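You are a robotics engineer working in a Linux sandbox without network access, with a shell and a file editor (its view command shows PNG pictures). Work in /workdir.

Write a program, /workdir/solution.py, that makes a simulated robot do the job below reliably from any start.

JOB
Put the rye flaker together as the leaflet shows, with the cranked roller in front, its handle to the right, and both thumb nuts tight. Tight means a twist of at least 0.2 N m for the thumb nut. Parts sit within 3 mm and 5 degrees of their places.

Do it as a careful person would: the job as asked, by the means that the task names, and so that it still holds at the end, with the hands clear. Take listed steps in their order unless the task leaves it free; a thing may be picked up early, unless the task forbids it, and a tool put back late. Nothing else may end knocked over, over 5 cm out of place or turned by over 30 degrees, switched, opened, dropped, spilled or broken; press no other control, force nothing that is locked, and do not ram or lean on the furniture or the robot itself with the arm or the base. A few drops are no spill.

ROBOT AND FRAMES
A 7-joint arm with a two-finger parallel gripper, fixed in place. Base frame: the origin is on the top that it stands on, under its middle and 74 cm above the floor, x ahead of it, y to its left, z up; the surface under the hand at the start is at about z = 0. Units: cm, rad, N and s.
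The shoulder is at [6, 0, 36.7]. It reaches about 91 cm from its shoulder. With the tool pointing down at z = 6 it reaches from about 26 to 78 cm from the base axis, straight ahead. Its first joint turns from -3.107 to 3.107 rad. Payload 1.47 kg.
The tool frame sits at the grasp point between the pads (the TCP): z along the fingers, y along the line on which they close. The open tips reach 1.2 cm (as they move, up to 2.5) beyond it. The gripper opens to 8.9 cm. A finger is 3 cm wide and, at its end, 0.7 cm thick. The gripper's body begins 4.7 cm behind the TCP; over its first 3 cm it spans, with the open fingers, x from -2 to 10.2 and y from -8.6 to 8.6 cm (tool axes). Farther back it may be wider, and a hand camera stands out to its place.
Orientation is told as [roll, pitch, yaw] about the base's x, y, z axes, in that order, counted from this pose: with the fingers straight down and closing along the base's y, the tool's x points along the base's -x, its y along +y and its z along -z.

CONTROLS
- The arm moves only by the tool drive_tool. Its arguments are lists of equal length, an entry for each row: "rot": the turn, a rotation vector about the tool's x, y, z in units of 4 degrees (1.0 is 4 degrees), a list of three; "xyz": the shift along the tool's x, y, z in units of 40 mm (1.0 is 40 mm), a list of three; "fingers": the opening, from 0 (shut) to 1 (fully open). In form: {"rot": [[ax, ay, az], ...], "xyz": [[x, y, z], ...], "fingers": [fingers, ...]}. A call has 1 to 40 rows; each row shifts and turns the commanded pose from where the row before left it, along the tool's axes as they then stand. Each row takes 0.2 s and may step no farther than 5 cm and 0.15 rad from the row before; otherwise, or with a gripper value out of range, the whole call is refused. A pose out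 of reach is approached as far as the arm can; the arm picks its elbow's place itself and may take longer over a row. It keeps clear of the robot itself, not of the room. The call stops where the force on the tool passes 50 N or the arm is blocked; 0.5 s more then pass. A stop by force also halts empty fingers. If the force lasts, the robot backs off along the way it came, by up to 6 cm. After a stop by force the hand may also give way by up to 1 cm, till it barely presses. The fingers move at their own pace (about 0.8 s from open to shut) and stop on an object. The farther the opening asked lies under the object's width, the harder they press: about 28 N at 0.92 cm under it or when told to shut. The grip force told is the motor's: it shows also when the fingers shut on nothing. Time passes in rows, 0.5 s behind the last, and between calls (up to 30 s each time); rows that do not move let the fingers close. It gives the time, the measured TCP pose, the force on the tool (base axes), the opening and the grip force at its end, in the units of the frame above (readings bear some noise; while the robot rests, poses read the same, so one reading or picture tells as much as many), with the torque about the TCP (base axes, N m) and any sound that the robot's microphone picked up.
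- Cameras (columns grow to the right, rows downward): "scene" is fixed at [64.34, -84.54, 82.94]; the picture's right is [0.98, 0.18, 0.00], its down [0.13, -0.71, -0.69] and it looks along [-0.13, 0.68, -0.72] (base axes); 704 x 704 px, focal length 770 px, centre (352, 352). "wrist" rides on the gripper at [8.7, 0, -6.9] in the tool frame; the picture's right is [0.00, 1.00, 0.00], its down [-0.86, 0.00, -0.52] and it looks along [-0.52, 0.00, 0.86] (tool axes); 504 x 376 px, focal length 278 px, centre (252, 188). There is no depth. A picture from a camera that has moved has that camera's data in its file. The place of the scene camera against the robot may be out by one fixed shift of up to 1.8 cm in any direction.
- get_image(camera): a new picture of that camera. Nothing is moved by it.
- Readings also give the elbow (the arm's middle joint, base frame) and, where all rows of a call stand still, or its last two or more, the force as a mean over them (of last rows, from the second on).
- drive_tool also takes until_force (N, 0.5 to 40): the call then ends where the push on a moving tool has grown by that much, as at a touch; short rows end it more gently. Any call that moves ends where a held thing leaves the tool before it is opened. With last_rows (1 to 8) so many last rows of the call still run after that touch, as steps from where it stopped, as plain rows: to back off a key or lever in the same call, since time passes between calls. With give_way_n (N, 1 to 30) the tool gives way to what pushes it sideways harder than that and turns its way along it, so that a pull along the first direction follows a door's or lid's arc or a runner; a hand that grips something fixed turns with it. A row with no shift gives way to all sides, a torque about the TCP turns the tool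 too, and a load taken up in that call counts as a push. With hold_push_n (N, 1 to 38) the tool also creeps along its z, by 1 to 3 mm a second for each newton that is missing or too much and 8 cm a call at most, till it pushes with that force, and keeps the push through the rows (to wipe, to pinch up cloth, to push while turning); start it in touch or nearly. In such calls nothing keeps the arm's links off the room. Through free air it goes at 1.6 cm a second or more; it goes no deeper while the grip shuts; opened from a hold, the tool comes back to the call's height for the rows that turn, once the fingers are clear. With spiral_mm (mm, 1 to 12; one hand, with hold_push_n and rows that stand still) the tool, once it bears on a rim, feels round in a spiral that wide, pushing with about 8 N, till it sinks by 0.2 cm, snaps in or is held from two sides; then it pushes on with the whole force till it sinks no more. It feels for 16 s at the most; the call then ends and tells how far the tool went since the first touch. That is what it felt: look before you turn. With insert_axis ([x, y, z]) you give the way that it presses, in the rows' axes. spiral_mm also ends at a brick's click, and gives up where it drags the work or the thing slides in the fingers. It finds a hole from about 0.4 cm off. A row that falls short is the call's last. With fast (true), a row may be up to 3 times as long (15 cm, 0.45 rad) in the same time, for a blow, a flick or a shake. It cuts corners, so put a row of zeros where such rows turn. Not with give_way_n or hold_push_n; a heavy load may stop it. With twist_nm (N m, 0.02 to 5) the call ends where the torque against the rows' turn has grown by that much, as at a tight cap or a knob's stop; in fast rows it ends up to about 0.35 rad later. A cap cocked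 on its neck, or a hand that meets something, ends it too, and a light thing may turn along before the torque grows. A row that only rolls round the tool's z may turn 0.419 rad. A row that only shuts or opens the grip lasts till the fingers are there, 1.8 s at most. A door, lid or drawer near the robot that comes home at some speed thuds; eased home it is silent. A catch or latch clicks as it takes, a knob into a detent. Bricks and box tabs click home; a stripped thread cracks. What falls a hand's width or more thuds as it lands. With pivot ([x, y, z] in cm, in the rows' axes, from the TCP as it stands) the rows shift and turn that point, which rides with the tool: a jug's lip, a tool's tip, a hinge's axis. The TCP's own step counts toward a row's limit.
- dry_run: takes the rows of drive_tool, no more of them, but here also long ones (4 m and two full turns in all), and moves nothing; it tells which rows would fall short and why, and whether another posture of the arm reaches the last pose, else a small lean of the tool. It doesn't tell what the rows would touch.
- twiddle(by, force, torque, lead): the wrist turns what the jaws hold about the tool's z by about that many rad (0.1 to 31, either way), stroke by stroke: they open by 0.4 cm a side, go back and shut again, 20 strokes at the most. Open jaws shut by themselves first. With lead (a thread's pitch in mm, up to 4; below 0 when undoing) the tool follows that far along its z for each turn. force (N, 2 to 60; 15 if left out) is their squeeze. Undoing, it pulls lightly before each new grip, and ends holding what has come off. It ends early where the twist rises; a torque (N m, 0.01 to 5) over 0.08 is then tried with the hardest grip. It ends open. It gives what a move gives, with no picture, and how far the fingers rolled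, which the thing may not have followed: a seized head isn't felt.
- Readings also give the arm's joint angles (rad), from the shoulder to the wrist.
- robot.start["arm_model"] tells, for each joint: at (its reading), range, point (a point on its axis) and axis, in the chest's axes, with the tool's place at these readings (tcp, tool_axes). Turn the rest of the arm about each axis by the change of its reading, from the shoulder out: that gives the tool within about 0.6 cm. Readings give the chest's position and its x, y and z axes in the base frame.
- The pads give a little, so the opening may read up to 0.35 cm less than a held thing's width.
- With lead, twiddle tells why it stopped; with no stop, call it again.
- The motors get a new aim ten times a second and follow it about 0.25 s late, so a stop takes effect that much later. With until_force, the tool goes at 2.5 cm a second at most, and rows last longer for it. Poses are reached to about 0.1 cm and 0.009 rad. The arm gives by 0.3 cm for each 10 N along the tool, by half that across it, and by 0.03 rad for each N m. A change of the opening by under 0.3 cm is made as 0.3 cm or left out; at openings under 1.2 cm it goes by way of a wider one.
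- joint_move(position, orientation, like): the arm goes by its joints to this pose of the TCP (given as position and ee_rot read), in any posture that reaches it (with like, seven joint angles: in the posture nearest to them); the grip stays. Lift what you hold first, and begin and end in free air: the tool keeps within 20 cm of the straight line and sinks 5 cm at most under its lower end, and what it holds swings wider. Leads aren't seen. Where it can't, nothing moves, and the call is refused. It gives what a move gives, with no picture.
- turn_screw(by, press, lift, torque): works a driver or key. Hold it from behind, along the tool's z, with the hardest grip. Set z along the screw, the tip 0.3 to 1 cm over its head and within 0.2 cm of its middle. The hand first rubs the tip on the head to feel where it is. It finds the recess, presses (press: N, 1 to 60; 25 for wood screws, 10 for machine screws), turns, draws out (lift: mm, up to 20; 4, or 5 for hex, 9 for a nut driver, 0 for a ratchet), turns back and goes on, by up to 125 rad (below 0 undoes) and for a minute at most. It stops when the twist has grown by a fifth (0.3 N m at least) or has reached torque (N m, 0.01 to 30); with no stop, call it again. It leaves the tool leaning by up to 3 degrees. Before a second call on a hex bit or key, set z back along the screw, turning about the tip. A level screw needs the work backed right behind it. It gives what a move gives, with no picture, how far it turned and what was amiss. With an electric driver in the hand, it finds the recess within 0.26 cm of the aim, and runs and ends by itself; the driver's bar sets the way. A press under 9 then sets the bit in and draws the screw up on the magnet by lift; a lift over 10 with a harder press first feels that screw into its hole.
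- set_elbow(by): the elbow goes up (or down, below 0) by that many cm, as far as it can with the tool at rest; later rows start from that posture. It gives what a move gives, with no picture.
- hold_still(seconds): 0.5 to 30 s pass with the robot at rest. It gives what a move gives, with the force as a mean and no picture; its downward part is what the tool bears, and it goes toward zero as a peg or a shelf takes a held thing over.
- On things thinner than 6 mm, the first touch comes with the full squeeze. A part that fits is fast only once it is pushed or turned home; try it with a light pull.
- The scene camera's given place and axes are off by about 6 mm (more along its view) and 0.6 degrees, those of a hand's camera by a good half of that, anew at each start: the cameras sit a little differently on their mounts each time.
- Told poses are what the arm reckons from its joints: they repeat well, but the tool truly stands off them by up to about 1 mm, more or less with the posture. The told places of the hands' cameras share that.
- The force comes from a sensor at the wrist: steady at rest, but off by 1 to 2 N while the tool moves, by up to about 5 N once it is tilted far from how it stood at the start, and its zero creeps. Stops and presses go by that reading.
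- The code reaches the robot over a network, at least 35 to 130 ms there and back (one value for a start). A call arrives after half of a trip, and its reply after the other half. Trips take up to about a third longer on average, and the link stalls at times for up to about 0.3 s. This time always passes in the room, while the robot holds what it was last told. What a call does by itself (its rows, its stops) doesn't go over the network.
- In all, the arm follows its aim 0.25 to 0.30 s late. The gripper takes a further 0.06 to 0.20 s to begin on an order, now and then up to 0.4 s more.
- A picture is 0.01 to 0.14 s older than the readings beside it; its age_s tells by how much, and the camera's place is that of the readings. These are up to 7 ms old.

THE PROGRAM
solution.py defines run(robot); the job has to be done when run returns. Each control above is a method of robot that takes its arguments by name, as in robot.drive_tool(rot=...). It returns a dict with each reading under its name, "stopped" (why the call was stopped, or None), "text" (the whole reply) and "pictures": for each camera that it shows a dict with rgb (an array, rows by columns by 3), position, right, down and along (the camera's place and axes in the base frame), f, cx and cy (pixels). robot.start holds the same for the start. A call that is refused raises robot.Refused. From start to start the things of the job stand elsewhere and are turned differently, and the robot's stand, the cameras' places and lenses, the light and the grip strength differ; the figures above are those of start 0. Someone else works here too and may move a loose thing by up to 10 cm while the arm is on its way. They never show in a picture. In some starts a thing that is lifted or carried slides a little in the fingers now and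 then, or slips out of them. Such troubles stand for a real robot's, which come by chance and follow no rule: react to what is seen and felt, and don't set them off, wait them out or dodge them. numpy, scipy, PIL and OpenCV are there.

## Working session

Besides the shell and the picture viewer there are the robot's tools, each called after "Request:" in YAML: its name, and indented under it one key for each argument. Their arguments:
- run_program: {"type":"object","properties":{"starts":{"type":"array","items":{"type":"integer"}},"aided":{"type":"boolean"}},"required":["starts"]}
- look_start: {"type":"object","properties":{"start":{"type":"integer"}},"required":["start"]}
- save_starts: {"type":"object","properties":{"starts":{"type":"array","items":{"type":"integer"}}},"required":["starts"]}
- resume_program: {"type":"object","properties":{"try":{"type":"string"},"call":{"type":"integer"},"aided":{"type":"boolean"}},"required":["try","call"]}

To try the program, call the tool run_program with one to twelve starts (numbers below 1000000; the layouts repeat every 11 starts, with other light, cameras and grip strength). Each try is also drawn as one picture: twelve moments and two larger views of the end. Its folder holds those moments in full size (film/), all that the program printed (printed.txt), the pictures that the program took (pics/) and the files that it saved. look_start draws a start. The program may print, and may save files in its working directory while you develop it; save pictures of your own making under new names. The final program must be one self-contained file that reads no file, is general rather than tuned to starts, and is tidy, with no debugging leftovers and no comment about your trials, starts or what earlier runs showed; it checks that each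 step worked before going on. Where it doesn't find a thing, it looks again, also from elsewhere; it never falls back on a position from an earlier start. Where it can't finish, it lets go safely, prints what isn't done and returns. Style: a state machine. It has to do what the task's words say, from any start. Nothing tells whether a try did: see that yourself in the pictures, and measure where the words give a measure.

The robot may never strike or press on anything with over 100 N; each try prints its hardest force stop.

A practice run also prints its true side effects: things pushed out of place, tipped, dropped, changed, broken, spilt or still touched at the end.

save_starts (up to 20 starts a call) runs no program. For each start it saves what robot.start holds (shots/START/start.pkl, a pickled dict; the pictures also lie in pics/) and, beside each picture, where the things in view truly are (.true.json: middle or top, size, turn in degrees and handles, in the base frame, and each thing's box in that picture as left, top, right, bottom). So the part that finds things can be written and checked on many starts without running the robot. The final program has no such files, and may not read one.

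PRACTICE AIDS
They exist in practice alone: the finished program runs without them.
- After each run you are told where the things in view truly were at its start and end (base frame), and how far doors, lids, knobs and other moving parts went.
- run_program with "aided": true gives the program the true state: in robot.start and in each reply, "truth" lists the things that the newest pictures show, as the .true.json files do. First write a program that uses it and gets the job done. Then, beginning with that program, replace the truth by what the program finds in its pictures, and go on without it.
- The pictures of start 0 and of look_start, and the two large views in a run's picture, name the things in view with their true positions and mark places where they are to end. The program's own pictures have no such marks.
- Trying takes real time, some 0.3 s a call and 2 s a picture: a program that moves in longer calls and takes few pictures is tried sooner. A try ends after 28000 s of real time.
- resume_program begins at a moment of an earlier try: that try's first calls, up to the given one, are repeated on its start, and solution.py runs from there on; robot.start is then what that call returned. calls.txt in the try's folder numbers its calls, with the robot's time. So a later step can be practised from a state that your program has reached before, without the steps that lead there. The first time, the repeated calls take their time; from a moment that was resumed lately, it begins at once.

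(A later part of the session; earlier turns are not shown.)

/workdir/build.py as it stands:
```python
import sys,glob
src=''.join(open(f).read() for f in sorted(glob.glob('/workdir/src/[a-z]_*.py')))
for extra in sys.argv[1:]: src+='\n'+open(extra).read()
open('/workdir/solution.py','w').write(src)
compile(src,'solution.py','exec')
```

```bash
cd /workdir && cat src/h_hand.py src/j_job.py
```

```text
# ---------------------------------------------------------------- moving with and without a part

class Trouble(Exception):
    """A step has gone wrong."""


class Hand:
    """The arm's moves round the known things, and the part that it holds."""

    def __init__(self, robot):
        self.robot, self.arm = robot, Arm(robot)
        self.world = World(self.arm.joints)
        self.planner = Planner(self.world)
        self.mount = np.eye(4)  # how the camera sits, against how it is told to
        self.load = None  # the held thing and its grip
        self.looks = None  # its shape, with the edges that showed when it was gripped
        self.gripped = 0.0  # the opening at which the fingers stopped on it
        self.unloaded = np.zeros(3)  # the force that is read while it touches nothing
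        self.lost = None  # where a thing went missing

    def lose(self, thing, where):
        self.world.forget(thing)
        self.lost = where * (1, 1, 0)

    def check_load(self):
        shut_on = self.gripped > 0.3 and self.arm.width < self.gripped - min(0.6, 0.6 * self.gripped)
        if self.load and (self.arm.let_go or shut_on):
            thing, self.load = self.load[0], None
            self.lose(thing, self.arm.tool[:3, 3])
            raise Trouble(f"the {thing.kind} has left the fingers")

    def line(self, T, **options):
        there = max(gap(self.arm.aim, T)) < 1e-3 or self.arm.line(T, **options)
        self.check_load()
        if not there:
            raise Trouble("a straight move fell short")

    def feel(self, T, force, speed):
        touched = self.arm.feel(T, force, speed)
        self.check_load()
        return touched

    def travel(self, goal, detour=True):
        """Go to a pose over all that stands between."""
        arm, joints = self.arm, self.arm.joints
        route = self.planner.route(arm.aim, arm.q, goal, arm.width, self.load)
        if route is None and detour:
            bearing = (joints.bearing(goal[:3, 3]) + joints.bearing(arm.aim[:3, 3])) / 2
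            self.travel(tool_pose(joints.shoulder + placed(spin(2, bearing), (44, 0, 0)), bearing + PI), False)
            return self.travel(goal, False)
        if route is None:
            self.planner.barred.append(goal)
            raise Trouble("no free way")
        up, q_start, down, q_end = route
        for T in up:
            self.line(T)
        pieces = int(abs(q_end[0] - q_start[0]) / 1.2) + 1
        for k, q in enumerate(np.linspace(q_start, q_end, pieces + 1)[1:], 1):
            there = arm.swing(down[-1] if k == pieces else joints.forward(q)[0], q)
            self.check_load()
            if not there:
                self.planner.barred.append(goal)
                raise Trouble("the arm would not swing there")
        for T in down[-2::-1]:
            self.line(T, settle=int(T is down[0]))

    def look(self):
        arm = self.arm
        view = View(self.robot.get_image(camera="wrist")["pictures"]["wrist"], self.mount)
        arm.aim = view.told @ inverse(HAND_CAMERA)
        view.blockers = [(finger_shape(arm.width), arm.aim), (STAND, np.eye(4))]
        if self.load:
            self.load[0].T = arm.aim @ self.load[1].hold
        return view

    def look_at(self, target, distance, **options):
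        """A list with a picture of the target, or an empty one if the camera can't get there."""
        self.arm.grip(FULL_OPEN)
        for T in itertools.islice(self.planner.viewpoints(target, distance, **options), 3):
            try:
                self.travel(T, detour=False)
            except Trouble:
                continue
            return [self.look()]
        return []

    def close_on(self, thing, grip):
        """Shut the fingers on the thing between them."""
        arm, planned = self.arm, grip.tool(thing.T)
        arm.grip(grip.width - 1.2)
        arm.rest(2)
        empty = arm.width < 0.1 and grip.width > 0.3
        if empty or not -0.5 < arm.width - grip.width < 0.3:
            raise Trouble(f"the fingers missed the {thing.kind}")
        view = self.look()
        off = inverse(planned) @ arm.aim
        grip.hold = pose(-off[:3, 3] * (1, 0, 1)) @ spin(1, -turn_vector(off[:3, :3])[1]) @ grip.hold
        T, others = arm.aim @ grip.hold, self.world.shapes([thing])
        shown, whole = (len(visible_edges(thing.shape, T, view, hiding)[0]) for hiding in (others, ()))
        self.looks = thing.shape
        if shown > 0.6 * whole:
            if fit(thing.shape, T, [view], others, 0.3, IN_HAND, arm.aim)[1] < 0.3:
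                raise Trouble(f"the {thing.kind} is not in the fingers as it should be")
            self.looks = traced(thing.shape, T, view, others)
        self.load, self.gripped, thing.carrier = (thing, grip), arm.width, None

    def let_go(self, T, carrier):
        """Leave the held part at this pose and rise."""
        self.check_load()
        (thing, grip), self.load = self.load, None
        thing.T, thing.carrier, thing.propped = T, carrier, False
        self.arm.grip(grip.loose)
        self.arm.rest(1)
        self.line(shifted(self.arm.aim, APPROACH * UP), speed=10.0, settle=1)

    def follow_slide(self, view):
        """Correct the grip if the part has slid between the fingers. True if it has."""
        (thing, grip), tool = self.load, self.arm.aim
        held = tool @ grip.hold
        sagged, sag = best_of(fit(self.looks, shifted(held, -far * UP), [view], (), 0.2, SAGGED)
                              for far in (0.1, 0.4, 0.7, 1.0))
        fits = [(held, agreement(self.looks, held, [view]) + 0.16), (sagged, sag + 0.08)]
        if self.looks is not thing.shape and len(self.looks.points) > 200:
            fits += [fit(self.looks, T, [view], (), far, SLIPPED, tool) for T in (held, sagged) for far in (0.3, 1.0)]
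        thing.T, score = best_of(fits)
        if score < 0.4:
            raise Trouble(f"the {thing.kind} is not in the fingers as it should be")
        grip.hold = inverse(tool) @ thing.T
        return thing.T is not held

    def bring(self, T, **options):
        """Move the held part straight to a pose."""
        self.line(self.load[1].tool(T), **options)

    def left_to(self, T, way):
        """How far the held part still has to go along this way."""
        return (self.load[1].tool(T)[:3, 3] - self.arm.tool[:3, 3]) @ way

    def lead(self, T, within, way=-UP, beyond=0.6):
        """Lead the held part along a way till it rests at T, or `within` that much of it.

        Where it catches, the hand gives way to the sideways push; where it meets a flat, it tries beside.
        """
        arm, first, before = self.arm, self.arm.aim[:3, 3], np.inf
        beside = (circle(np.zeros(3), way, radius, 6)[0][k] for radius in (0.2, 0.35, 0.5) for k in (0, 3, 1, 4, 2, 5))
        for _ in range(18):
            self.feel(shifted(arm.aim, (self.left_to(T, way) + beyond) * way), 4.0, 2.0)
            left, touch = self.left_to(T, way), arm.aim
            if left < 0.15 or before - 0.05 < left < within:
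                return
            arm.drive([shifted(touch, 0.15 * way)] * 3)
            push, before = arm.force - self.unloaded, left
            against = -push @ way
            aside = push + against * way
            if np.linalg.norm(aside) > 0.5 + 0.1 * against:
                step = aside * min(0.03 + 0.04 / np.linalg.norm(aside), 0.14 / np.linalg.norm(aside))
                arm.drive([shifted(touch, step)])
            elif against > 2.5 and left > within:
                step = first + next(beside) - touch[:3, 3]
                arm.drive([shifted(touch, -0.2 * way), shifted(touch, step - (step @ way + 0.2) * way)])
        raise Trouble(f"the {self.load[0].kind} stops {self.left_to(T, way):.1f} cm short of its place")


# ---------------------------------------------------------------- the job

MOST_TRIES = 20  # plans and troubles in one step


class Job:
    """The state machine. Each state is a method that returns the next state; a Trouble leads to `recover`."""

    def __init__(self, robot):
        self.robot, self.hand = robot, Hand(robot)
        self.arm, self.world, self.planner = self.hand.arm, self.hand.world, self.hand.planner
        self.eyes = Eyes(self.hand)
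        self.step = self.thing = self.grip = self.path = None
        self.parking = False  # the thing in hand is only to be set down elsewhere
        self.fallen = set()  # the kinds of which a part may have fallen
        self.tries = collections.Counter()

    def run(self):
        state = self.rise
        while state:
            try:
                state = state()
            except Exception as trouble:  # whatever it is, the part in hand must not be left hanging
                print("trouble:", trouble)
                state = None if state == self.give_up else self.recover

    @property
    def frame(self):
        return self.world.one("frame")

    def seat(self, height=0.0):
        """The pose of the part that far over its seat."""
        return shifted(self.frame.T @ self.path[-1], height * UP)

    # ------------------------------------------------------------ getting to know the table

    def rise(self):
        """Bring the hand high over the table, away from the walls and from the arm itself."""
        arm, world = self.arm, self.world
        world.add_table(View(self.robot.start["pictures"]["scene"]))
        cells = world.cells(radius=55.0)
        cramped = np.maximum(18 - world.inside_rim(cells), 0) + np.maximum(38 - arm.joints.radius(cells.T), 0)
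        start = cells[np.argmin(np.linalg.norm(cells - arm.aim[:3, 3], axis=1) + 5 * cramped)]
        for x, y in (arm.aim[:2, 3], start[:2]):
            arm.line(pose((x, y, 36.0), arm.aim[:3, :3]))
        arm.unwind()
        return self.survey

    def survey(self):
        """Look over the table for the leaflet and the frame."""
        eyes, world = self.eyes, self.world
        self.tries[None] += 4
        eyes.scan()
        if eyes.views and not world.one("leaflet"):
            eyes.spot_leaflet()
        if not world.one("leaflet"):
            raise Trouble("the leaflet was not found")
        world.unknown = 11.0
        T, score = eyes.search("frame", world.cells(), [np.eye(4)], eyes.views)
        if score < DOUBTFUL:
            raise Trouble("the frame was not found")
        world.things.append(Thing("frame", T))
        return self.calibrate

    def calibrate(self):
        """See the frame from all sides; that tells how the camera sits on the hand."""
        eyes, frame, leaflet, views = self.eyes, self.frame, self.world.one("leaflet"), []
        for turn in (-2.4, -0.8, 0.8, 2.4):
            views += self.hand.look_at(frame.at + 7 * UP, 22.0, turns=(turn, 0.8 * turn, 1.15 * turn), pitches=(0, 0.2))
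        eyes.views += views
        if len(views) < 3 or not eyes.calibrate(frame, views):
            self.world.forget(frame)
            raise Trouble("the frame does not look as it should")
        leaflet.T = Search("leaflet", eyes.views).settle(leaflet.T, 1.0)[0]
        return self.find

    def find(self):
        """Look for the missing parts: where one was lost, then all over the table, then lying in any way."""
        eyes, world, lost = self.eyes, self.world, self.hand.lost
        world.unknown, self.hand.lost = 11.0, None
        if lost is not None:
            eyes.look_round(lost, 36.0, (0, -1.6, 1.6))
        eyes.spot_parts(world.cells() if lost is None else world.cells(lost, 25.0), self.fallen)
        for scan in range(3):
            if world.missing():
                eyes.scan()
                eyes.spot_parts(world.cells(), self.fallen | set(world.missing() if scan else ()))
        world.unknown, eyes.views = 8.5, []
        if world.missing():
            print("not found:", ", ".join(world.missing()))
        return self.choose

    # ------------------------------------------------------------ taking a part

    def choose(self):
        """Take up the leaflet's next step."""
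        self.step = next((step for step in STEPS if step not in self.world.seated), None)
        if self.step is None:
            return self.inspect
        return self.plan if self.world.loose(self.step.kind) else self.give_up

    def plan(self):
        """Choose a part and a grip; a part may first have to go to a better place."""
        self.tries[self.step] += 1
        if self.hand.lost is not None:
            return self.find
        if self.tries[self.step] > MOST_TRIES:
            return self.give_up
        self.thing = self.world.loose(self.step.kind)[0]
        if self.thing.kind == "catcher" and self.thing.carrier:
            return self.push
        move = self.planner.move_for(self.step)
        if move is None:
            print(f"no way to bring the {self.step.kind} to its seat")
            return self.give_up
        self.thing, self.grip, self.parking = move
        return self.reach

    def reach(self):
        """Go over the part and look at it once more: it or a neighbour may have been moved."""
        thing, grip, before = self.thing, self.grip, self.thing.T
        self.arm.grip(grip.opening)
        self.hand.travel(backed(grip.tool(before), APPROACH))
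        view = self.hand.look()
        if not self.eyes.measure(thing, view):
            self.hand.lose(thing if thing.carrier in (None, self.frame) else thing.carrier, thing.middle)
            raise Trouble(f"the {thing.kind} is not where it was")
        far, angle = gap(before, thing.T)
        if self.eyes.notice_changes(view, [thing, thing.carrier]) or far > 1.5 or angle > 0.3:
            return self.plan
        return self.take if np.isfinite(self.planner.pick_cost(thing, thing.T, grip)) else self.plan

    def take(self):
        """Come down round the part, grip it and lift it clear."""
        hand, thing = self.hand, self.thing
        tool = self.grip.tool(thing.T)
        hand.line(backed(tool, 5.5))
        if hand.feel(backed(tool, 4.0), 5.0, 2.5) or not self.eyes.still_there(thing, hand.look()):
            raise Trouble(f"the {thing.kind} is no longer before the fingers")
        if hand.feel(tool, 5.0, 2.5) and gap(self.arm.tool, tool)[0] > 0.2:
            raise Trouble(f"the fingers met something on the way to the {thing.kind}")
        guided = thing.carrier is self.frame
        hand.close_on(thing, self.grip)
        if not guided:
            hand.line(shifted(tool, LIFT * UP), speed=8.0)
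        elif hand.feel(shifted(tool, (self.step.entry + 0.6) * UP), 10.0, 2.5):
            return self.screw if thing.kind == "nut" else self.insert
        return self.park if self.parking else self.carry

    def park(self):
        """Set the part down on a free place, or in its rest or holder."""
        hand, thing, grip = self.hand, self.thing, self.grip
        seating = self.planner.seating(thing, self.step) if thing.kind == self.step.kind else ()
        parking = functools.partial(self.planner.parking, thing, thing.T, grip)
        place, grip.place = parking(seating) or grip.place or parking(()), None
        if place is None:
            raise Trouble(f"no place to set the {thing.kind} down")
        T, carrier = place
        hand.travel(grip.tool(shifted(T, 5 * UP)))
        hand.unloaded = self.arm.rest()
        view = hand.look()
        with contextlib.suppress(Trouble):  # a part that hangs askew is set down all the same
            hand.follow_slide(view)
        if carrier:
            slot = inverse(carrier.T) @ T
            self.eyes.measure(carrier, view)
            T = carrier.T @ slot
        hand.bring(shifted(T, LIFT * UP), speed=8.0, settle=1)
        hand.lead(T, 0.5 if carrier else 1.2)
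        hand.let_go(T @ inverse(roll_of(thing.kind, T)) if carrier else T, carrier)  # a crank swings down
        return self.plan

    # ------------------------------------------------------------ seating it

    def carry(self):
        """Bring the part over its seat."""
        planner, thing = self.planner, self.thing
        self.path = planner.way_in(thing, planner.ways_in(thing, self.step), self.grip)[1]
        if self.path is None:
            return self.park
        self.hand.travel(self.grip.tool(self.frame.T @ self.path[0]))
        return self.align

    def align(self):
        """Measure the part and the frame in one picture, from high up and again just over the guides."""
        hand = self.hand
        hand.unloaded = self.arm.rest()
        for height in (1.1, 0.7):
            view = hand.look()
            slid = hand.follow_slide(view)
            if not self.eyes.measure_frame(view):
                if not self.eyes.measure(self.frame, view):
                    raise Trouble("the frame is not where it was")
                return self.back_out
            if slid and self.planner.way_in(self.thing, [(0, self.path)], self.grip)[1] is None:
                return self.back_out
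            hand.bring(shifted(self.frame.T @ self.path[1], (self.step.entry + height) * UP), speed=8.0, settle=2)
        return {"catcher": self.slide, "nut": self.screw}.get(self.step.kind, self.insert)

    def insert(self):
        self.hand.lead(self.seat(), min(1.3, self.step.entry - 0.5))
        self.hand.let_go(self.seat(), self.frame)
        return self.check

    def slide(self):
        """Lower the catcher before its rails and slide it in as far as the hand can go."""
        hand, start = self.hand, self.frame.T @ self.path[1]
        hand.lead(shifted(start, -0.1 * UP), 0.6)
        hand.line(shifted(self.arm.aim, 0.15 * UP))
        hand.lead(self.seat(), 0.3, self.frame.T[:3, 1], beyond=0.0)
        hand.let_go(self.seat(-0.1), self.frame)
        return self.push

    def push(self):
        """Push the catcher home."""
        hand, catcher = self.hand, self.thing
        way = self.planner.shove(placed(inverse(self.frame.T), catcher.at)[1], [catcher], 0.2)
        if way is None:
            raise Trouble("no room to push the catcher")
        opening, (above, start, end, away) = way
        self.arm.grip(opening)
        hand.travel(above)
        if hand.feel(start, 5.0, 2.5):
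            raise Trouble("the fingers met something before the catcher")
        hand.feel(end, 4.0 + self.tries[self.step], 2.0)
        hand.line(away, speed=10.0, settle=1)
        return self.check

    def screw(self):
        """Put the nut on its stud, run it down, and turn it till it has borne the tight twist twice in a row."""
        hand, arm, tight = self.hand, self.arm, []
        hand.lead(self.seat(THREAD_START), 0.55)
        for _ in range(2):
            if hand.left_to(self.seat(), -UP) > 0.15:
                arm.run_down()
        arm.grip(self.grip.loose + 0.3)
        while tight[-2:] != [True, True] and len(tight) < 12:
            tight.append(arm.stroke(self.seat(0.45 + tip_reach(self.grip.width))[:3, 3], self.grip.loose + 0.3))
        hand.gripped = 0.0
        hand.let_go(self.seat(), self.frame)
        if not all(tight[-2:]):
            raise Trouble("the nut does not come tight")
        return self.check

    def check(self):
        """See that the part sits in its seat."""
        view = self.hand.look()
        self.eyes.measure_frame(view)
        if not self.eyes.in_seat(self.thing, self.step, [view]):
            raise Trouble(f"the {self.thing.kind} does not sit in its seat")
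        self.world.seated[self.step] = self.thing
        return self.choose

    # ------------------------------------------------------------ troubles and the end

    def recover(self):
        """Get clear of whatever went wrong, and go on from what is known now."""
        arm, hand = self.arm, self.hand
        self.tries[self.step] += 2
        if self.tries[self.step] > MOST_TRIES:
            return self.give_up
        if self.step is None:
            return self.find if self.frame else self.rise
        self.planner.snags.append(arm.aim)
        if hand.load:
            return self.back_out
        if self.thing not in self.world.things and self.thing.carrier in (None, self.frame):
            self.fallen.add(self.thing.kind)
        arm.grip(max(arm.opening, arm.width, self.grip.loose))
        if arm.aim[2, 3] < STUD_TOP + 4:
            arm.feel(backed(arm.aim, APPROACH), 10.0)
        return self.plan

    def back_out(self):
        """Draw the held part out of its guides; try again once, and after that grip it anew."""
        arm, frame = self.arm, self.frame
        self.tries[self.step] += 1
        rise = STUD_TOP + 1.5 - self.planner.lowest(arm.aim, arm.width, self.hand.load)
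        if np.linalg.norm((arm.aim[:3, 3] - frame.at)[:2]) > 18:
            rise = LIFT
        self.hand.feel(shifted(arm.aim, max(rise, 0.5) * UP), 20.0, 2.5)
        return self.park if self.parking or self.tries[self.step] % 6 < 3 else self.carry

    def inspect(self):
        """Look at the whole flaker from two sides, with the hand well clear."""
        eyes, world = self.eyes, self.world
        eyes.look_round(self.frame.at + 10 * UP, 30.0, (-1.2, 1.2))
        views, eyes.views = eyes.views, []
        for step, thing in list(world.seated.items()):
            shown = sum(len(visible_edges(thing.shape, thing.T, view, world.shapes([thing]))[0]) for view in views)
            if shown > 100 and not eyes.in_seat(thing, step, views):
                del world.seated[step]
                return self.choose
        print("the flaker is together")
        return None

    def give_up(self):
        """Set down what is held, go clear and tell what is left."""
        arm, hand = self.arm, self.hand
        try:
            if hand.load:
                self.park()
        except (Trouble, self.robot.Refused):
            if hand.load:
                arm.feel(shifted(arm.aim, -arm.aim[2, 3] * UP), 4.0)
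                arm.grip(self.grip.loose)
        arm.feel(shifted(arm.aim, APPROACH * UP), 10.0)
        print("not done:", ", ".join(step.kind for step in STEPS if step not in self.world.seated))
        return None


def run(robot):
    Job(robot).run()
```

```bash
cd /workdir && cat src/i_eyes.py; cat w/dbg.py
```

```text
# ---------------------------------------------------------------- finding and measuring

# Rings of pictures round the arm: radius, spacing and offset. The later ones fill the gaps of the first.
SCANS = (((30, 0.7, 0.0), (66, 0.42, 0.0)), ((48, 0.6, 0.3), (80, 0.35, 0.2)), ((20, 0.8, 0.4), (58, 0.4, 0.1)))
SLANTS = (0.1, 0.3, 0.5, 0.7, 0.9)  # pitches of the hand for a look from the side
SEARCH_ORDER = ("plate", "catcher", "hopper", "cranked roller", "plain roller", "bearing", "panel", "keeper", "nut")


def closest_turn(kind, T, like):
    """Of the poses in which the thing looks as at T, the one nearest to another."""
    count = 360 if kind == "nut" and abs(T[2, 2]) > 0.9 else min(TURNS[kind], 2)
    return min((T @ spin(2, 2 * PI * k / count) for k in range(count)), key=lambda U: gap(U, like)[1])


class Eyes:
    """Keeps the world up to date from the hand camera's pictures."""

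    def __init__(self, hand):
        self.hand, self.world = hand, hand.world
        self.views = []  # the pictures taken since something was last moved
        self.scans = itertools.cycle(SCANS)

    def scan(self):
        """Take pictures of the whole table from high up."""
        hand, world = self.hand, self.world
        targets = [tuple(placed(spin(2, a), (radius, 0, 0)) + world.joints.shoulder * (1, 1, 0))
                   for radius, spacing, first in next(self.scans) for a in np.arange(first - 2.8, 2.8, spacing)]
        while on_table := [target for target in targets if world.inside_rim(target) > 2]:
            target = min(on_table, key=lambda at: np.linalg.norm(at - hand.arm.tool[:3, 3]))
            targets.remove(target)
            for view in hand.look_at(np.array(target), 46.0):
                self.views.append(view)
                world.add_table(view)

    def look_round(self, at, distance, turns):
        for turn in turns:
            self.views += self.hand.look_at(at, distance, turns=(turn, turn - 0.5, turn + 0.5), pitches=SLANTS)

    def spot_leaflet(self):
        """Its foot covers a wide patch of the table, whose top shows before it and to both sides."""
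        world, tried = self.world, []
        under = [(x, y, 0) for x in np.linspace(-18, 18, 9) for y in (3, 7, 11)]
        beside = [(x, -2, 0) for x in np.linspace(-20, 20, 11)] + [(s * 23, y, 0) for s in SIDES for y in (0, 4, 8)]
        cells = world.cells()
        cells = cells[(np.abs(world.covered(cells) - 1) < 0.8) & (np.linalg.norm(cells, axis=1) > 25)]
        for yaw in np.arange(0, 2 * PI, 0.07):
            hidden, shown = (np.mean(world.covered(cells[:, None] + placed(spin(2, yaw), points)) > 1.5, axis=1)
                             for points in (under, beside))
            merit = hidden * (1 - shown)
            tried += [(merit[k], yaw, *cells[k, :2]) for k in np.argsort(merit)[-3:]]
        search, fits = Search("leaflet", self.views), []
        for _, yaw, x, y in sorted(tried, reverse=True):
            T = upright(x, y, yaw)
            if len(fits) < 8 and all(gap(T, U)[0] > 3 or gap(T, U)[1] > 0.15 for U, _ in fits):
                fits.append(search.settle(search.settle(T, 4.0)[0], 1.0))
        T, score = best_of(fits)
        if score > LIKELY:
            world.things.append(Thing("leaflet", T))
            world.square_walls()

    def calibrate(self, frame, views):
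        """Fit the camera's mount to pictures of the frame from all sides. False if they don't agree."""
        mount = self.hand.mount
        for start in sorted(itertools.product((0, -0.6, 0.6), repeat=3), key=np.linalg.norm):
            mount[:], T = pose(start), frame.T
            for slack in (0.9, 0.6, 0.3):
                T, score = fit(frame.shape, T, views, slack=slack, calibrate=True)
            if score > 0.7:
                frame.T = T
                return True
        mount[:] = np.eye(4)
        return False

    def search(self, kind, cells, ways, views, but=()):
        return Search(kind, views, self.world.shapes(but)).among(cells, ways)

    def spot(self, kind, cells):
        """Add an upright thing to the world if the pictures show one; a doubtful one is seen from closer."""
        T, score = self.search(kind, cells, [np.eye(4)], self.views)
        if DOUBTFUL < score < 0.68:
            middle = placed(T, SHAPES[kind].middle)
            self.look_round(middle, 30.0, (-0.9, 0.9))
            T, score = self.search(kind, self.world.cells(middle, 4.0), [np.eye(4)], self.views)
        if score > LIKELY:
            self.world.things.append(Thing(kind, T))
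        return score > LIKELY

    def spot_fallen(self, kind, cells):
        """The same for a part that may lie in any way, on the table or on other things."""
        world, shape, tried = self.world, SHAPES[kind], []
        T, score = self.search(kind, cells, lies(kind), self.views)
        on_table = [placed(T, shape.middle)] if score > DOUBTFUL else []
        for at in itertools.chain(on_table, Hunt(kind, self.views, world.things).places(cells)):
            if all(np.linalg.norm(at - other) > shape.radius for other in tried):
                tried.append(at)
                self.look_round(at, 30.0, (-0.9, 0.9))
                if thing := self.make_out(kind, at):
                    world.things.append(thing)
                    return True
        return False

    def make_out(self, kind, at):
        """The fallen part that the nearest pictures show at this place, or None."""
        views = sorted(self.views, key=lambda view: np.linalg.norm(view.eye - at) + 99 * ~view.sees(at[None])[0])[:5]
        shape, others = SHAPES[kind], self.world.shapes()
        flat, score = self.search(kind, self.world.cells(at, 4.0), lies(kind), views)
        free, merit = Hunt(kind, views, self.world.things).near(at)
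        rival = max(evidence(shape, flat, views, others), 0) if score > LIKELY else 0
        propped = merit > LIKELY and evidence(shape, free, views, others) > 1.2 * rival + 20
        if not propped and score < LIKELY:
            return None
        thing = Thing(kind, free if propped else flat)
        thing.fallen, thing.propped = True, propped
        return thing

    def spot_riders(self, carrier):
        """Which of its parts a carrier holds in which slot."""
        world = self.world
        search = Search(carrier.kind, self.views, world.shapes([carrier]))
        T, score = search.likeliest([search.settle(carrier.T, 1.0), search.near(carrier.at, np.eye(4))])
        if score > LIKELY:
            world.move(carrier, closest_turn(carrier.kind, T, carrier.T))
        for kind in CARRIED[carrier.kind][0]:
            if kind in world.missing() and (slots := world.free_slots(carrier)):
                shifts = (0, -1, 1, -2, 2, -3, 3) if kind == "panel" else (0,)
                slots = [slot @ pose((x, 0, 0)) for slot in slots for x in shifts]
                T, score = best_of(fit(SHAPES[kind], T, self.views, world.shapes(), 0.4, IN_SLOT, T) for T in slots)
                if score > 0.35 and coloured(kind, T, self.views, world.shapes()) > 0.4:
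                    world.things.append(Thing(kind, T, carrier))

    def spot_parts(self, cells, fallen):
        """Find the missing parts; `fallen` names the kinds that may lie in any way."""
        world = self.world
        for kind, (kinds, _) in CARRIED.items():
            if set(kinds) & set(world.missing()) and (world.one(kind) or self.spot(kind, cells)):
                self.spot_riders(world.one(kind))
        for kind in SEARCH_ORDER:
            if kind in fallen or kind not in CARRIER:
                while kind in world.missing() and (self.spot_fallen if kind in fallen else self.spot)(kind, cells):
                    pass

    def measure(self, thing, view):
        """Bring a thing's pose up to date; False if it is not there."""
        world = self.world
        if thing.carrier:
            if not self.measure(thing.carrier, view):
                return False
            thing.T, score = fit(thing.shape, thing.T, [view], world.shapes([thing]), 0.3, IN_SLOT, thing.T)
            return score > 0.4 and coloured(thing.kind, thing.T, [view], world.shapes([thing])) > 0.3
        if thing.propped:
            thing.T, _ = fit(thing.shape, thing.T, [view], world.shapes([thing]), 0.4, IN_SEAT, pose(thing.middle))
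            return likeness(thing.kind, thing.T, [view], world.shapes([thing])) > DOUBTFUL
        if thing.kind == "frame" and self.measure_frame(view):
            return True
        search = Search(thing.kind, [view], world.shapes([thing]))
        ways = lies(thing.kind) if thing.fallen else [np.eye(4)]
        middle = thing.middle * (1, 1, 0)
        T, score = search.likeliest([search.settle(thing.T, 0.5)] + [search.near(middle, lie) for lie in ways])
        if score < SURE:
            T, score = best_of([(T, score), self.search(thing.kind, world.cells(middle, 13.0), ways, [view], [thing])])
        if score > LIKELY:
            world.move(thing, closest_turn(thing.kind, T, thing.T))
        return score > LIKELY

    def measure_frame(self, view):
        """Refine the frame's pose if the picture shows enough of it; False if it is not there."""
        frame = self.world.one("frame")
        others = self.world.shapes([frame])
        shown = len(visible_edges(frame.shape, frame.T, view, others)[0])
        T, score = fit(frame.shape, frame.T, [view], others, 0.35)
        if shown < 250:
            return shown < 60 or score > 0.3
        if score > 0.45:
            self.world.move(frame, T)
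        return score > 0.45

    def still_there(self, thing, view):
        T, score = fit(thing.shape, thing.T, [view], self.world.shapes([thing]), 0.4, IN_SEAT)
        return score > 0.35 and gap(T, thing.T)[0] < 0.5

    def notice_changes(self, view, but):
        """Follow the other things that have been moved out of this picture's places. True if there are any."""
        world, changed = self.world, False
        for thing in [thing for thing in world.things if thing not in but and not thing.carrier]:
            if view.sees(thing.middle[None])[0] and thing.kind != "leaflet":
                search = Search(thing.kind, [view], world.shapes([thing, *world.riders(thing)]))
                if search.has_gone(thing.T) and not self.still_there(thing, view):
                    changed = True
                    if not self.measure(thing, view) and thing.kind != "frame":
                        self.hand.lose(thing, thing.middle)
        return changed

    def in_seat(self, thing, step, views):
        """Whether a part sits in its seat; if not, it gets the pose in which it is seen, or is lost."""
        frame, others = self.world.one("frame"), self.world.shapes([thing])
        out = -frame.T[:3, 1] if step.kind == "catcher" else UP
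        seat = closest_turn(thing.kind, frame.T @ pose(step.seat), thing.T)
        fits = [fit(thing.shape, shifted(seat, far * out), views, others, 0.3, IN_SEAT) for far in (0, 0.6, 1.2, 2, 3)]
        T, score = best_of([(fits[0][0], fits[0][1] + 0.08)] + fits[1:])
        far, angle = gap(T, seat)
        if score < 0.4:
            self.hand.lose(thing, seat[:3, 3])
            return False
        swings = thing.kind in ("cranked roller", "plain roller", "nut")
        seated = far < 0.35 and (angle < 0.07 or swings)
        thing.T = seat if seated else T
        return seated
import pickle, time, sys
np.set_printoptions(precision=2, suppress=True, linewidth=200)
_LOG = open('log.txt', 'w')
def log(*a): print(*a, file=_LOG, flush=True)
_print = print
def print(*a, **k):
    _print(*a, **k)
    if 'file' not in k: _print('>>>', *a, file=_LOG, flush=True)
_shots = []
class Spy:
    def __init__(s, r): s.r = r; s.start = r.start; s.Refused = r.Refused; s.n = 0; s.job = None
    def __getattr__(s, name):
        def f(**k):
            try: o = getattr(s.r, name)(**k)
            except s.r.Refused as e:
                s.n += 1; log(s.n, name, 'REFUSED', e); raise
            s.n += 1
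            if name == 'get_image':
                p = dict(o['pictures'][k['camera']]); j = s.job
                p.update(tag='%d %s' % (s.n, j.state), cam=k['camera'], truth=o.get('truth'), width=j.arm.width, n=s.n, state=j.state, mount=j.hand.mount.copy() if j.step else j.hand.mount,
                         things=[(t.kind, t.T.copy()) for t in j.world.things], held=j.hand.load and (j.thing.kind, j.grip.hold.copy()), held_index=j.hand.load and j.world.things.index(j.thing))
                _shots.append(p); log(s.n, 'picture', len(_shots) - 1)
            elif 'position' in o:
                opt = {a: b for a, b in k.items() if a not in ('rot', 'xyz', 'fingers', 'position', 'orientation', 'like', 'insert_axis')}
                log(s.n, name[:5], len(k.get('xyz', [])), opt or '', 't', o['time'], np.array(o['position']), 'F', np.array(o['ft_force']), 'w', o['width'], o['grasp_force'],
                    'q', np.round(o['joint angles'], 1) if name in ('joint_move', 'set_elbow') else '', (o['stopped'] or '')[:90], {a: b for a, b in o.items() if a not in KEYS and 'stopped' not in a} or '')
                if name == 'twiddle' or 'spiral_mm' in k: log('   TEXT', o['text'].split('chest axes')[-1].split('\n', 1)[-1].replace('\n', ' | '), o['ft_torque'])
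            return o
        return f
KEYS = ('stopped', 'text', 'time', 'position', 'ee_rot', 'ft_force', 'ft_torque', 'width', 'grasp_force', 'joint angles', 'elbow', 'chest position', 'chest axes', 'pictures', 'truth', 'mean force', "joints allow a turn about the tool's z of")
def _wrap(name):
    f = getattr(Job, name)
    def g(self):
        self.state = name; t0 = time.process_time()
        log('==', name, self.step and self.step.kind, self.thing and self.thing.kind)
        try: return f(self)
        finally:
            if time.process_time() - t0 > 3: log('   cpu', round(time.process_time() - t0, 1))
            if name == 'find': log('   ', ' | '.join('%s %s %d' % (t.kind, t.at[:2], np.degrees(yaw_of(t.T))) for t in self.world.things), 'missing', self.world.missing())
            if name == 'plan' and self.grip: log('    grip tilt %d w %.1f cost %.2f park %s at %s' % (np.degrees(np.arccos(min(1, -self.grip.tool(self.thing.T)[2, 2]))), self.grip.width, self.grip.cost, self.parking, self.thing.at))
            if name == 'calibrate': log('    mount', self.hand.mount[:3, 3], np.degrees(turn_vector(self.hand.mount[:3, :3])))
    setattr(Job, name, g)
for _n in STATES if 'STATES' in globals() else 'rise survey calibrate plan reach take park carry align insert slide push screw check recover back_out find inspect give_up'.split():
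    if hasattr(Job, _n): _wrap(_n)
_fit = fit
_names = {id(v): k for k, v in SHAPES.items()}
def fit(shape, T, views, others=(), slack=0.6, play=ON_TABLE, about=None, calibrate=False):
    U, sc = _fit(shape, T, views, others, slack, play, about, calibrate)
    if sys._getframe(1).f_code.co_name not in ('settle', 'spot_riders', '<genexpr>'):
        A = T if about is None else about
        log('    fit', _names.get(id(shape)), 'score %.2f' % sc, 'd', A[:3, :3].T @ (U[:3, 3] - T[:3, 3]), 'r', np.degrees(A[:3, :3].T @ turn_vector(U[:3, :3] @ T[:3, :3].T)))
    return U, sc
_among = Search.among
def among(self, cells, ways):
    T, sc = _among(self, cells, ways); log('    among', self.kind, '%.2f' % sc, T[:3, 3], 'up %.2f' % T[2, 2]); return T, sc
Search.among = among
_measure = Eyes.measure
def measure(self, thing, view):
    T = thing.T; ok = _measure(self, thing, view); log('    measure', thing.kind, ok, thing.at - T[:3, 3], round(np.degrees(gap(T, thing.T)[1]), 1), err(thing)); return ok
Eyes.measure = measure
_in_seat = Eyes.in_seat
def in_seat(self, thing, step, views):
    ok = _in_seat(self, thing, step, views); log('    in_seat', thing.kind, ok, err(thing)); return ok
Eyes.in_seat = in_seat
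KIND={'flaker frame':'frame','enamel catcher':'catcher','bronze bearing':'bearing','black keeper':'keeper','green panel':'panel','cranked roller':'cranked roller','plain roller':'plain roller','top plate':'plate','copper hopper':'hopper','thumb nut':'nut','panel holder':'holder','roller rest':'rest','leaflet':'leaflet'}
def err(thing):
    if not _shots or not _shots[-1]['truth']: return ''
    c = [t for t in _shots[-1]['truth'] if KIND.get(t['name']) == thing.kind]
    if not c: return ''
    mid = placed(thing.T, thing.shape.middle)
    t = min(c, key=lambda t: np.linalg.norm(mid - t['centre']))
    n = TURNS[thing.kind]
    return 'ERR %s %.1f tilt %.1f/%s' % (thing.T[:3, :3].T @ (mid - t['centre']), np.degrees(wrap((yaw_of(thing.T) - np.radians(t['yaw'])) * n) / n), np.degrees(np.arccos(min(1, thing.T[2, 2]))), t['tilt'])
_mh = Hand.follow_slide
def follow_slide(self, view):
    r = _mh(self, view); log('    hold', 'SLID' if r else '', err(self.load[0])); return r
Hand.follow_slide = follow_slide
_mf = Eyes.measure_frame
def measure_frame(self, view):
    r = _mf(self, view); F = self.world.one('frame'); log('    frame', r, F.at, round(np.degrees(yaw_of(F.T)), 2), err(F)); return r
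Eyes.measure_frame = measure_frame
def run(robot):
    spy = Spy(robot); job = spy.job = Job(spy); job.state = ''
    try: job.run()
    finally:
        pickle.dump(_shots, open('shots.pkl', 'wb'))
        pickle.dump({k: v for k, v in robot.start.items()}, open('start.pkl', 'wb'))
```

```bash
cd /workdir && python3 build.py w/dbg.py && (python3 w/t9.py 0 1 2 3 4 5 > w/o1.txt 2>&1 & python3 w/t9.py 6 7 8 9 10 > w/o2.txt 2>&1; wait; cat w/o1.txt w/o2.txt)
```

```text
 0 (park catc p10 w5.6) bend4,2 catc p0 w5.6 y-11.9,-6.0 22s | bear p0 w1.6 2s | bear p0 w1.6 1s | cran p0 w4.0 2s | plai p0 w3.0 2s | keep p10 w1.6 1s | keep p0 w1.6 1s | pane p0 w0.4 1s | pane p0 w0.4 1s | plat p0 w3.9 1s | nut p0 w2.6 1s | nut p0 w2.6 1s | (park hopp p38 w0.1) hopp p0 w5.5 4s | 
 1 (park catc p20 w5.6) detour detour catc p0 w5.6 y-11.9,-6.0 16s | bear p0 w1.6 1s | bear p0 w1.6 1s | (park keep p0 w1.6) cran p0 w4.0 6s | plai p0 w3.0 1s | keep p0 w1.6 1s | keep p0 w1.6 1s | pane p0 w0.4 1s | pane p0 w0.4 1s | bend3,2 plat p10 w5.3 1s | nut p0 w2.6 1s | nut p0 w2.6 1s | hopp p0 w5.5 1s | 
 2 catc p0 w5.6 y-6.0,-6.0 5s | bear p0 w1.6 1s | bear p0 w1.6 1s | cran p0 w4.0 1s | plai p0 w3.0 1s | keep p0 w1.6 1s | keep p0 w1.6 1s | pane p0 w0.4 1s | pane p0 w0.4 1s | bend4,2 plat p20 w3.9 1s | nut p0 w2.6 1s | nut p0 w2.6 1s | hopp p0 w5.5 1s | 
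 3 catc p10 w5.6 y-11.9,-5.0 5s | bear p0 w1.6 1s | bear p0 w1.6 1s | cran p0 w4.0 1s | plai p0 w3.0 1s | keep p0 w1.6 1s | keep p20 w1.6 1s | pane p0 w0.4 1s | pane p0 w0.4 1s | bend3,2 plat p10 w5.3 1s | nut p0 w2.6 1s | nut p0 w2.6 1s | hopp p10 w5.5 1s | 
 4 catc p20 w5.6 y-7.7,-5.0 4s | bear p0 w1.6 1s | bear p0 w1.6 1s | cran p0 w4.0 1s | plai p0 w3.0 1s | keep p0 w1.6 1s | (park keep p30 w7.9) keep p0 w1.6 3s | pane p0 w0.4 1s | pane p0 w0.4 1s | plat p10 w3.9 1s | nut p0 w2.6 1s | nut p0 w2.6 1s | hopp p10 w5.5 1s | 
 5 (park catc p30 w5.6) catc p0 w5.6 y-7.7,-6.0 17s | bear p0 w1.6 1s | (park bear p10 w7.9) bear p0 w1.6 3s | (park nut p0 w2.6) cran p0 w4.0 8s | plai p0 w3.0 1s | keep p0 w1.6 1s | keep p0 w1.6 1s | pane p0 w0.4 1s | pane p0 w0.4 1s | plat p0 w3.9 1s | nut p0 w2.6 1s | nut p0 w2.6 1s | hopp p0 w5.5 1s | 
 6 (park catc p0 w5.6) catc p0 w5.6 y-9.5,-6.0 17s | bear p0 w1.6 1s | bear p10 w1.6 1s | cran p0 w4.0 2s | plai p0 w3.0 1s | keep p10 w1.6 1s | keep p0 w1.6 1s | pane p0 w0.4 1s | pane p0 w0.4 1s | bend3,2 plat p10 w3.9 1s | nut p0 w2.6 1s | nut p0 w2.6 1s | hopp p0 w5.5 1s | 
 7 (park catc p20 w5.6) catc p0 w5.6 y-11.9,-6.0 18s | bear p0 w1.6 1s | (park bear p30 w1.6) bear p0 w1.6 10s | (park nut p10 w2.6) cran p0 w4.0 9s | plai p0 w3.0 1s | keep p0 w1.6 1s | keep p10 w1.6 1s | pane p10 w0.4 1s | pane p20 w0.4 1s | plat p0 w3.9 1s | nut p0 w2.6 1s | nut p0 w2.6 1s | hopp p0 w5.5 1s | 
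 8 (park catc p30 w2.2) detour catc p0 w5.6 y-11.9,-6.0 15s | bear p0 w1.6 1s | bear p0 w1.6 1s | (park nut p10 w2.6) cran p0 w4.0 10s | plai p0 w3.0 1s | keep p0 w1.6 1s | keep p0 w1.6 1s | pane p0 w0.4 1s | pane p0 w0.4 1s | bend3,2 plat p10 w3.9 2s | nut p0 w2.6 1s | nut p0 w2.6 1s | hopp p0 w5.5 1s | 
 9 catc p0 w5.6 y-11.9,-6.0 6s | bear p0 w1.6 1s | bear p0 w1.6 1s | cran p0 w3.0 1s | plai p10 w3.0 1s | keep p0 w1.6 1s | keep p20 w1.6 1s | pane p0 w0.4 1s | pane p0 w0.4 1s | plat p0 w3.9 1s | nut p0 w2.6 1s | (park nut p10 w2.6) nut p0 w2.6 4s | (park hopp p30 w0.1) hopp p0 w5.5 3s | 
 10 (park catc p10 w5.6) detour catc p0 w5.6 y-11.9,-6.0 24s | bear p0 w1.6 1s | bear p0 w1.6 1s | bend6,2 cran p20 w3.0 3s | plai p10 w3.0 1s | keep p0 w1.6 1s | keep p0 w1.6 1s | pane p0 w0.4 1s | pane p0 w0.4 1s | plat p0 w3.9 1s | nut p0 w2.6 1s | bend1,3 bend4,2 nut p0 w2.6 1s | hopp p0 w5.5 0s | 
```

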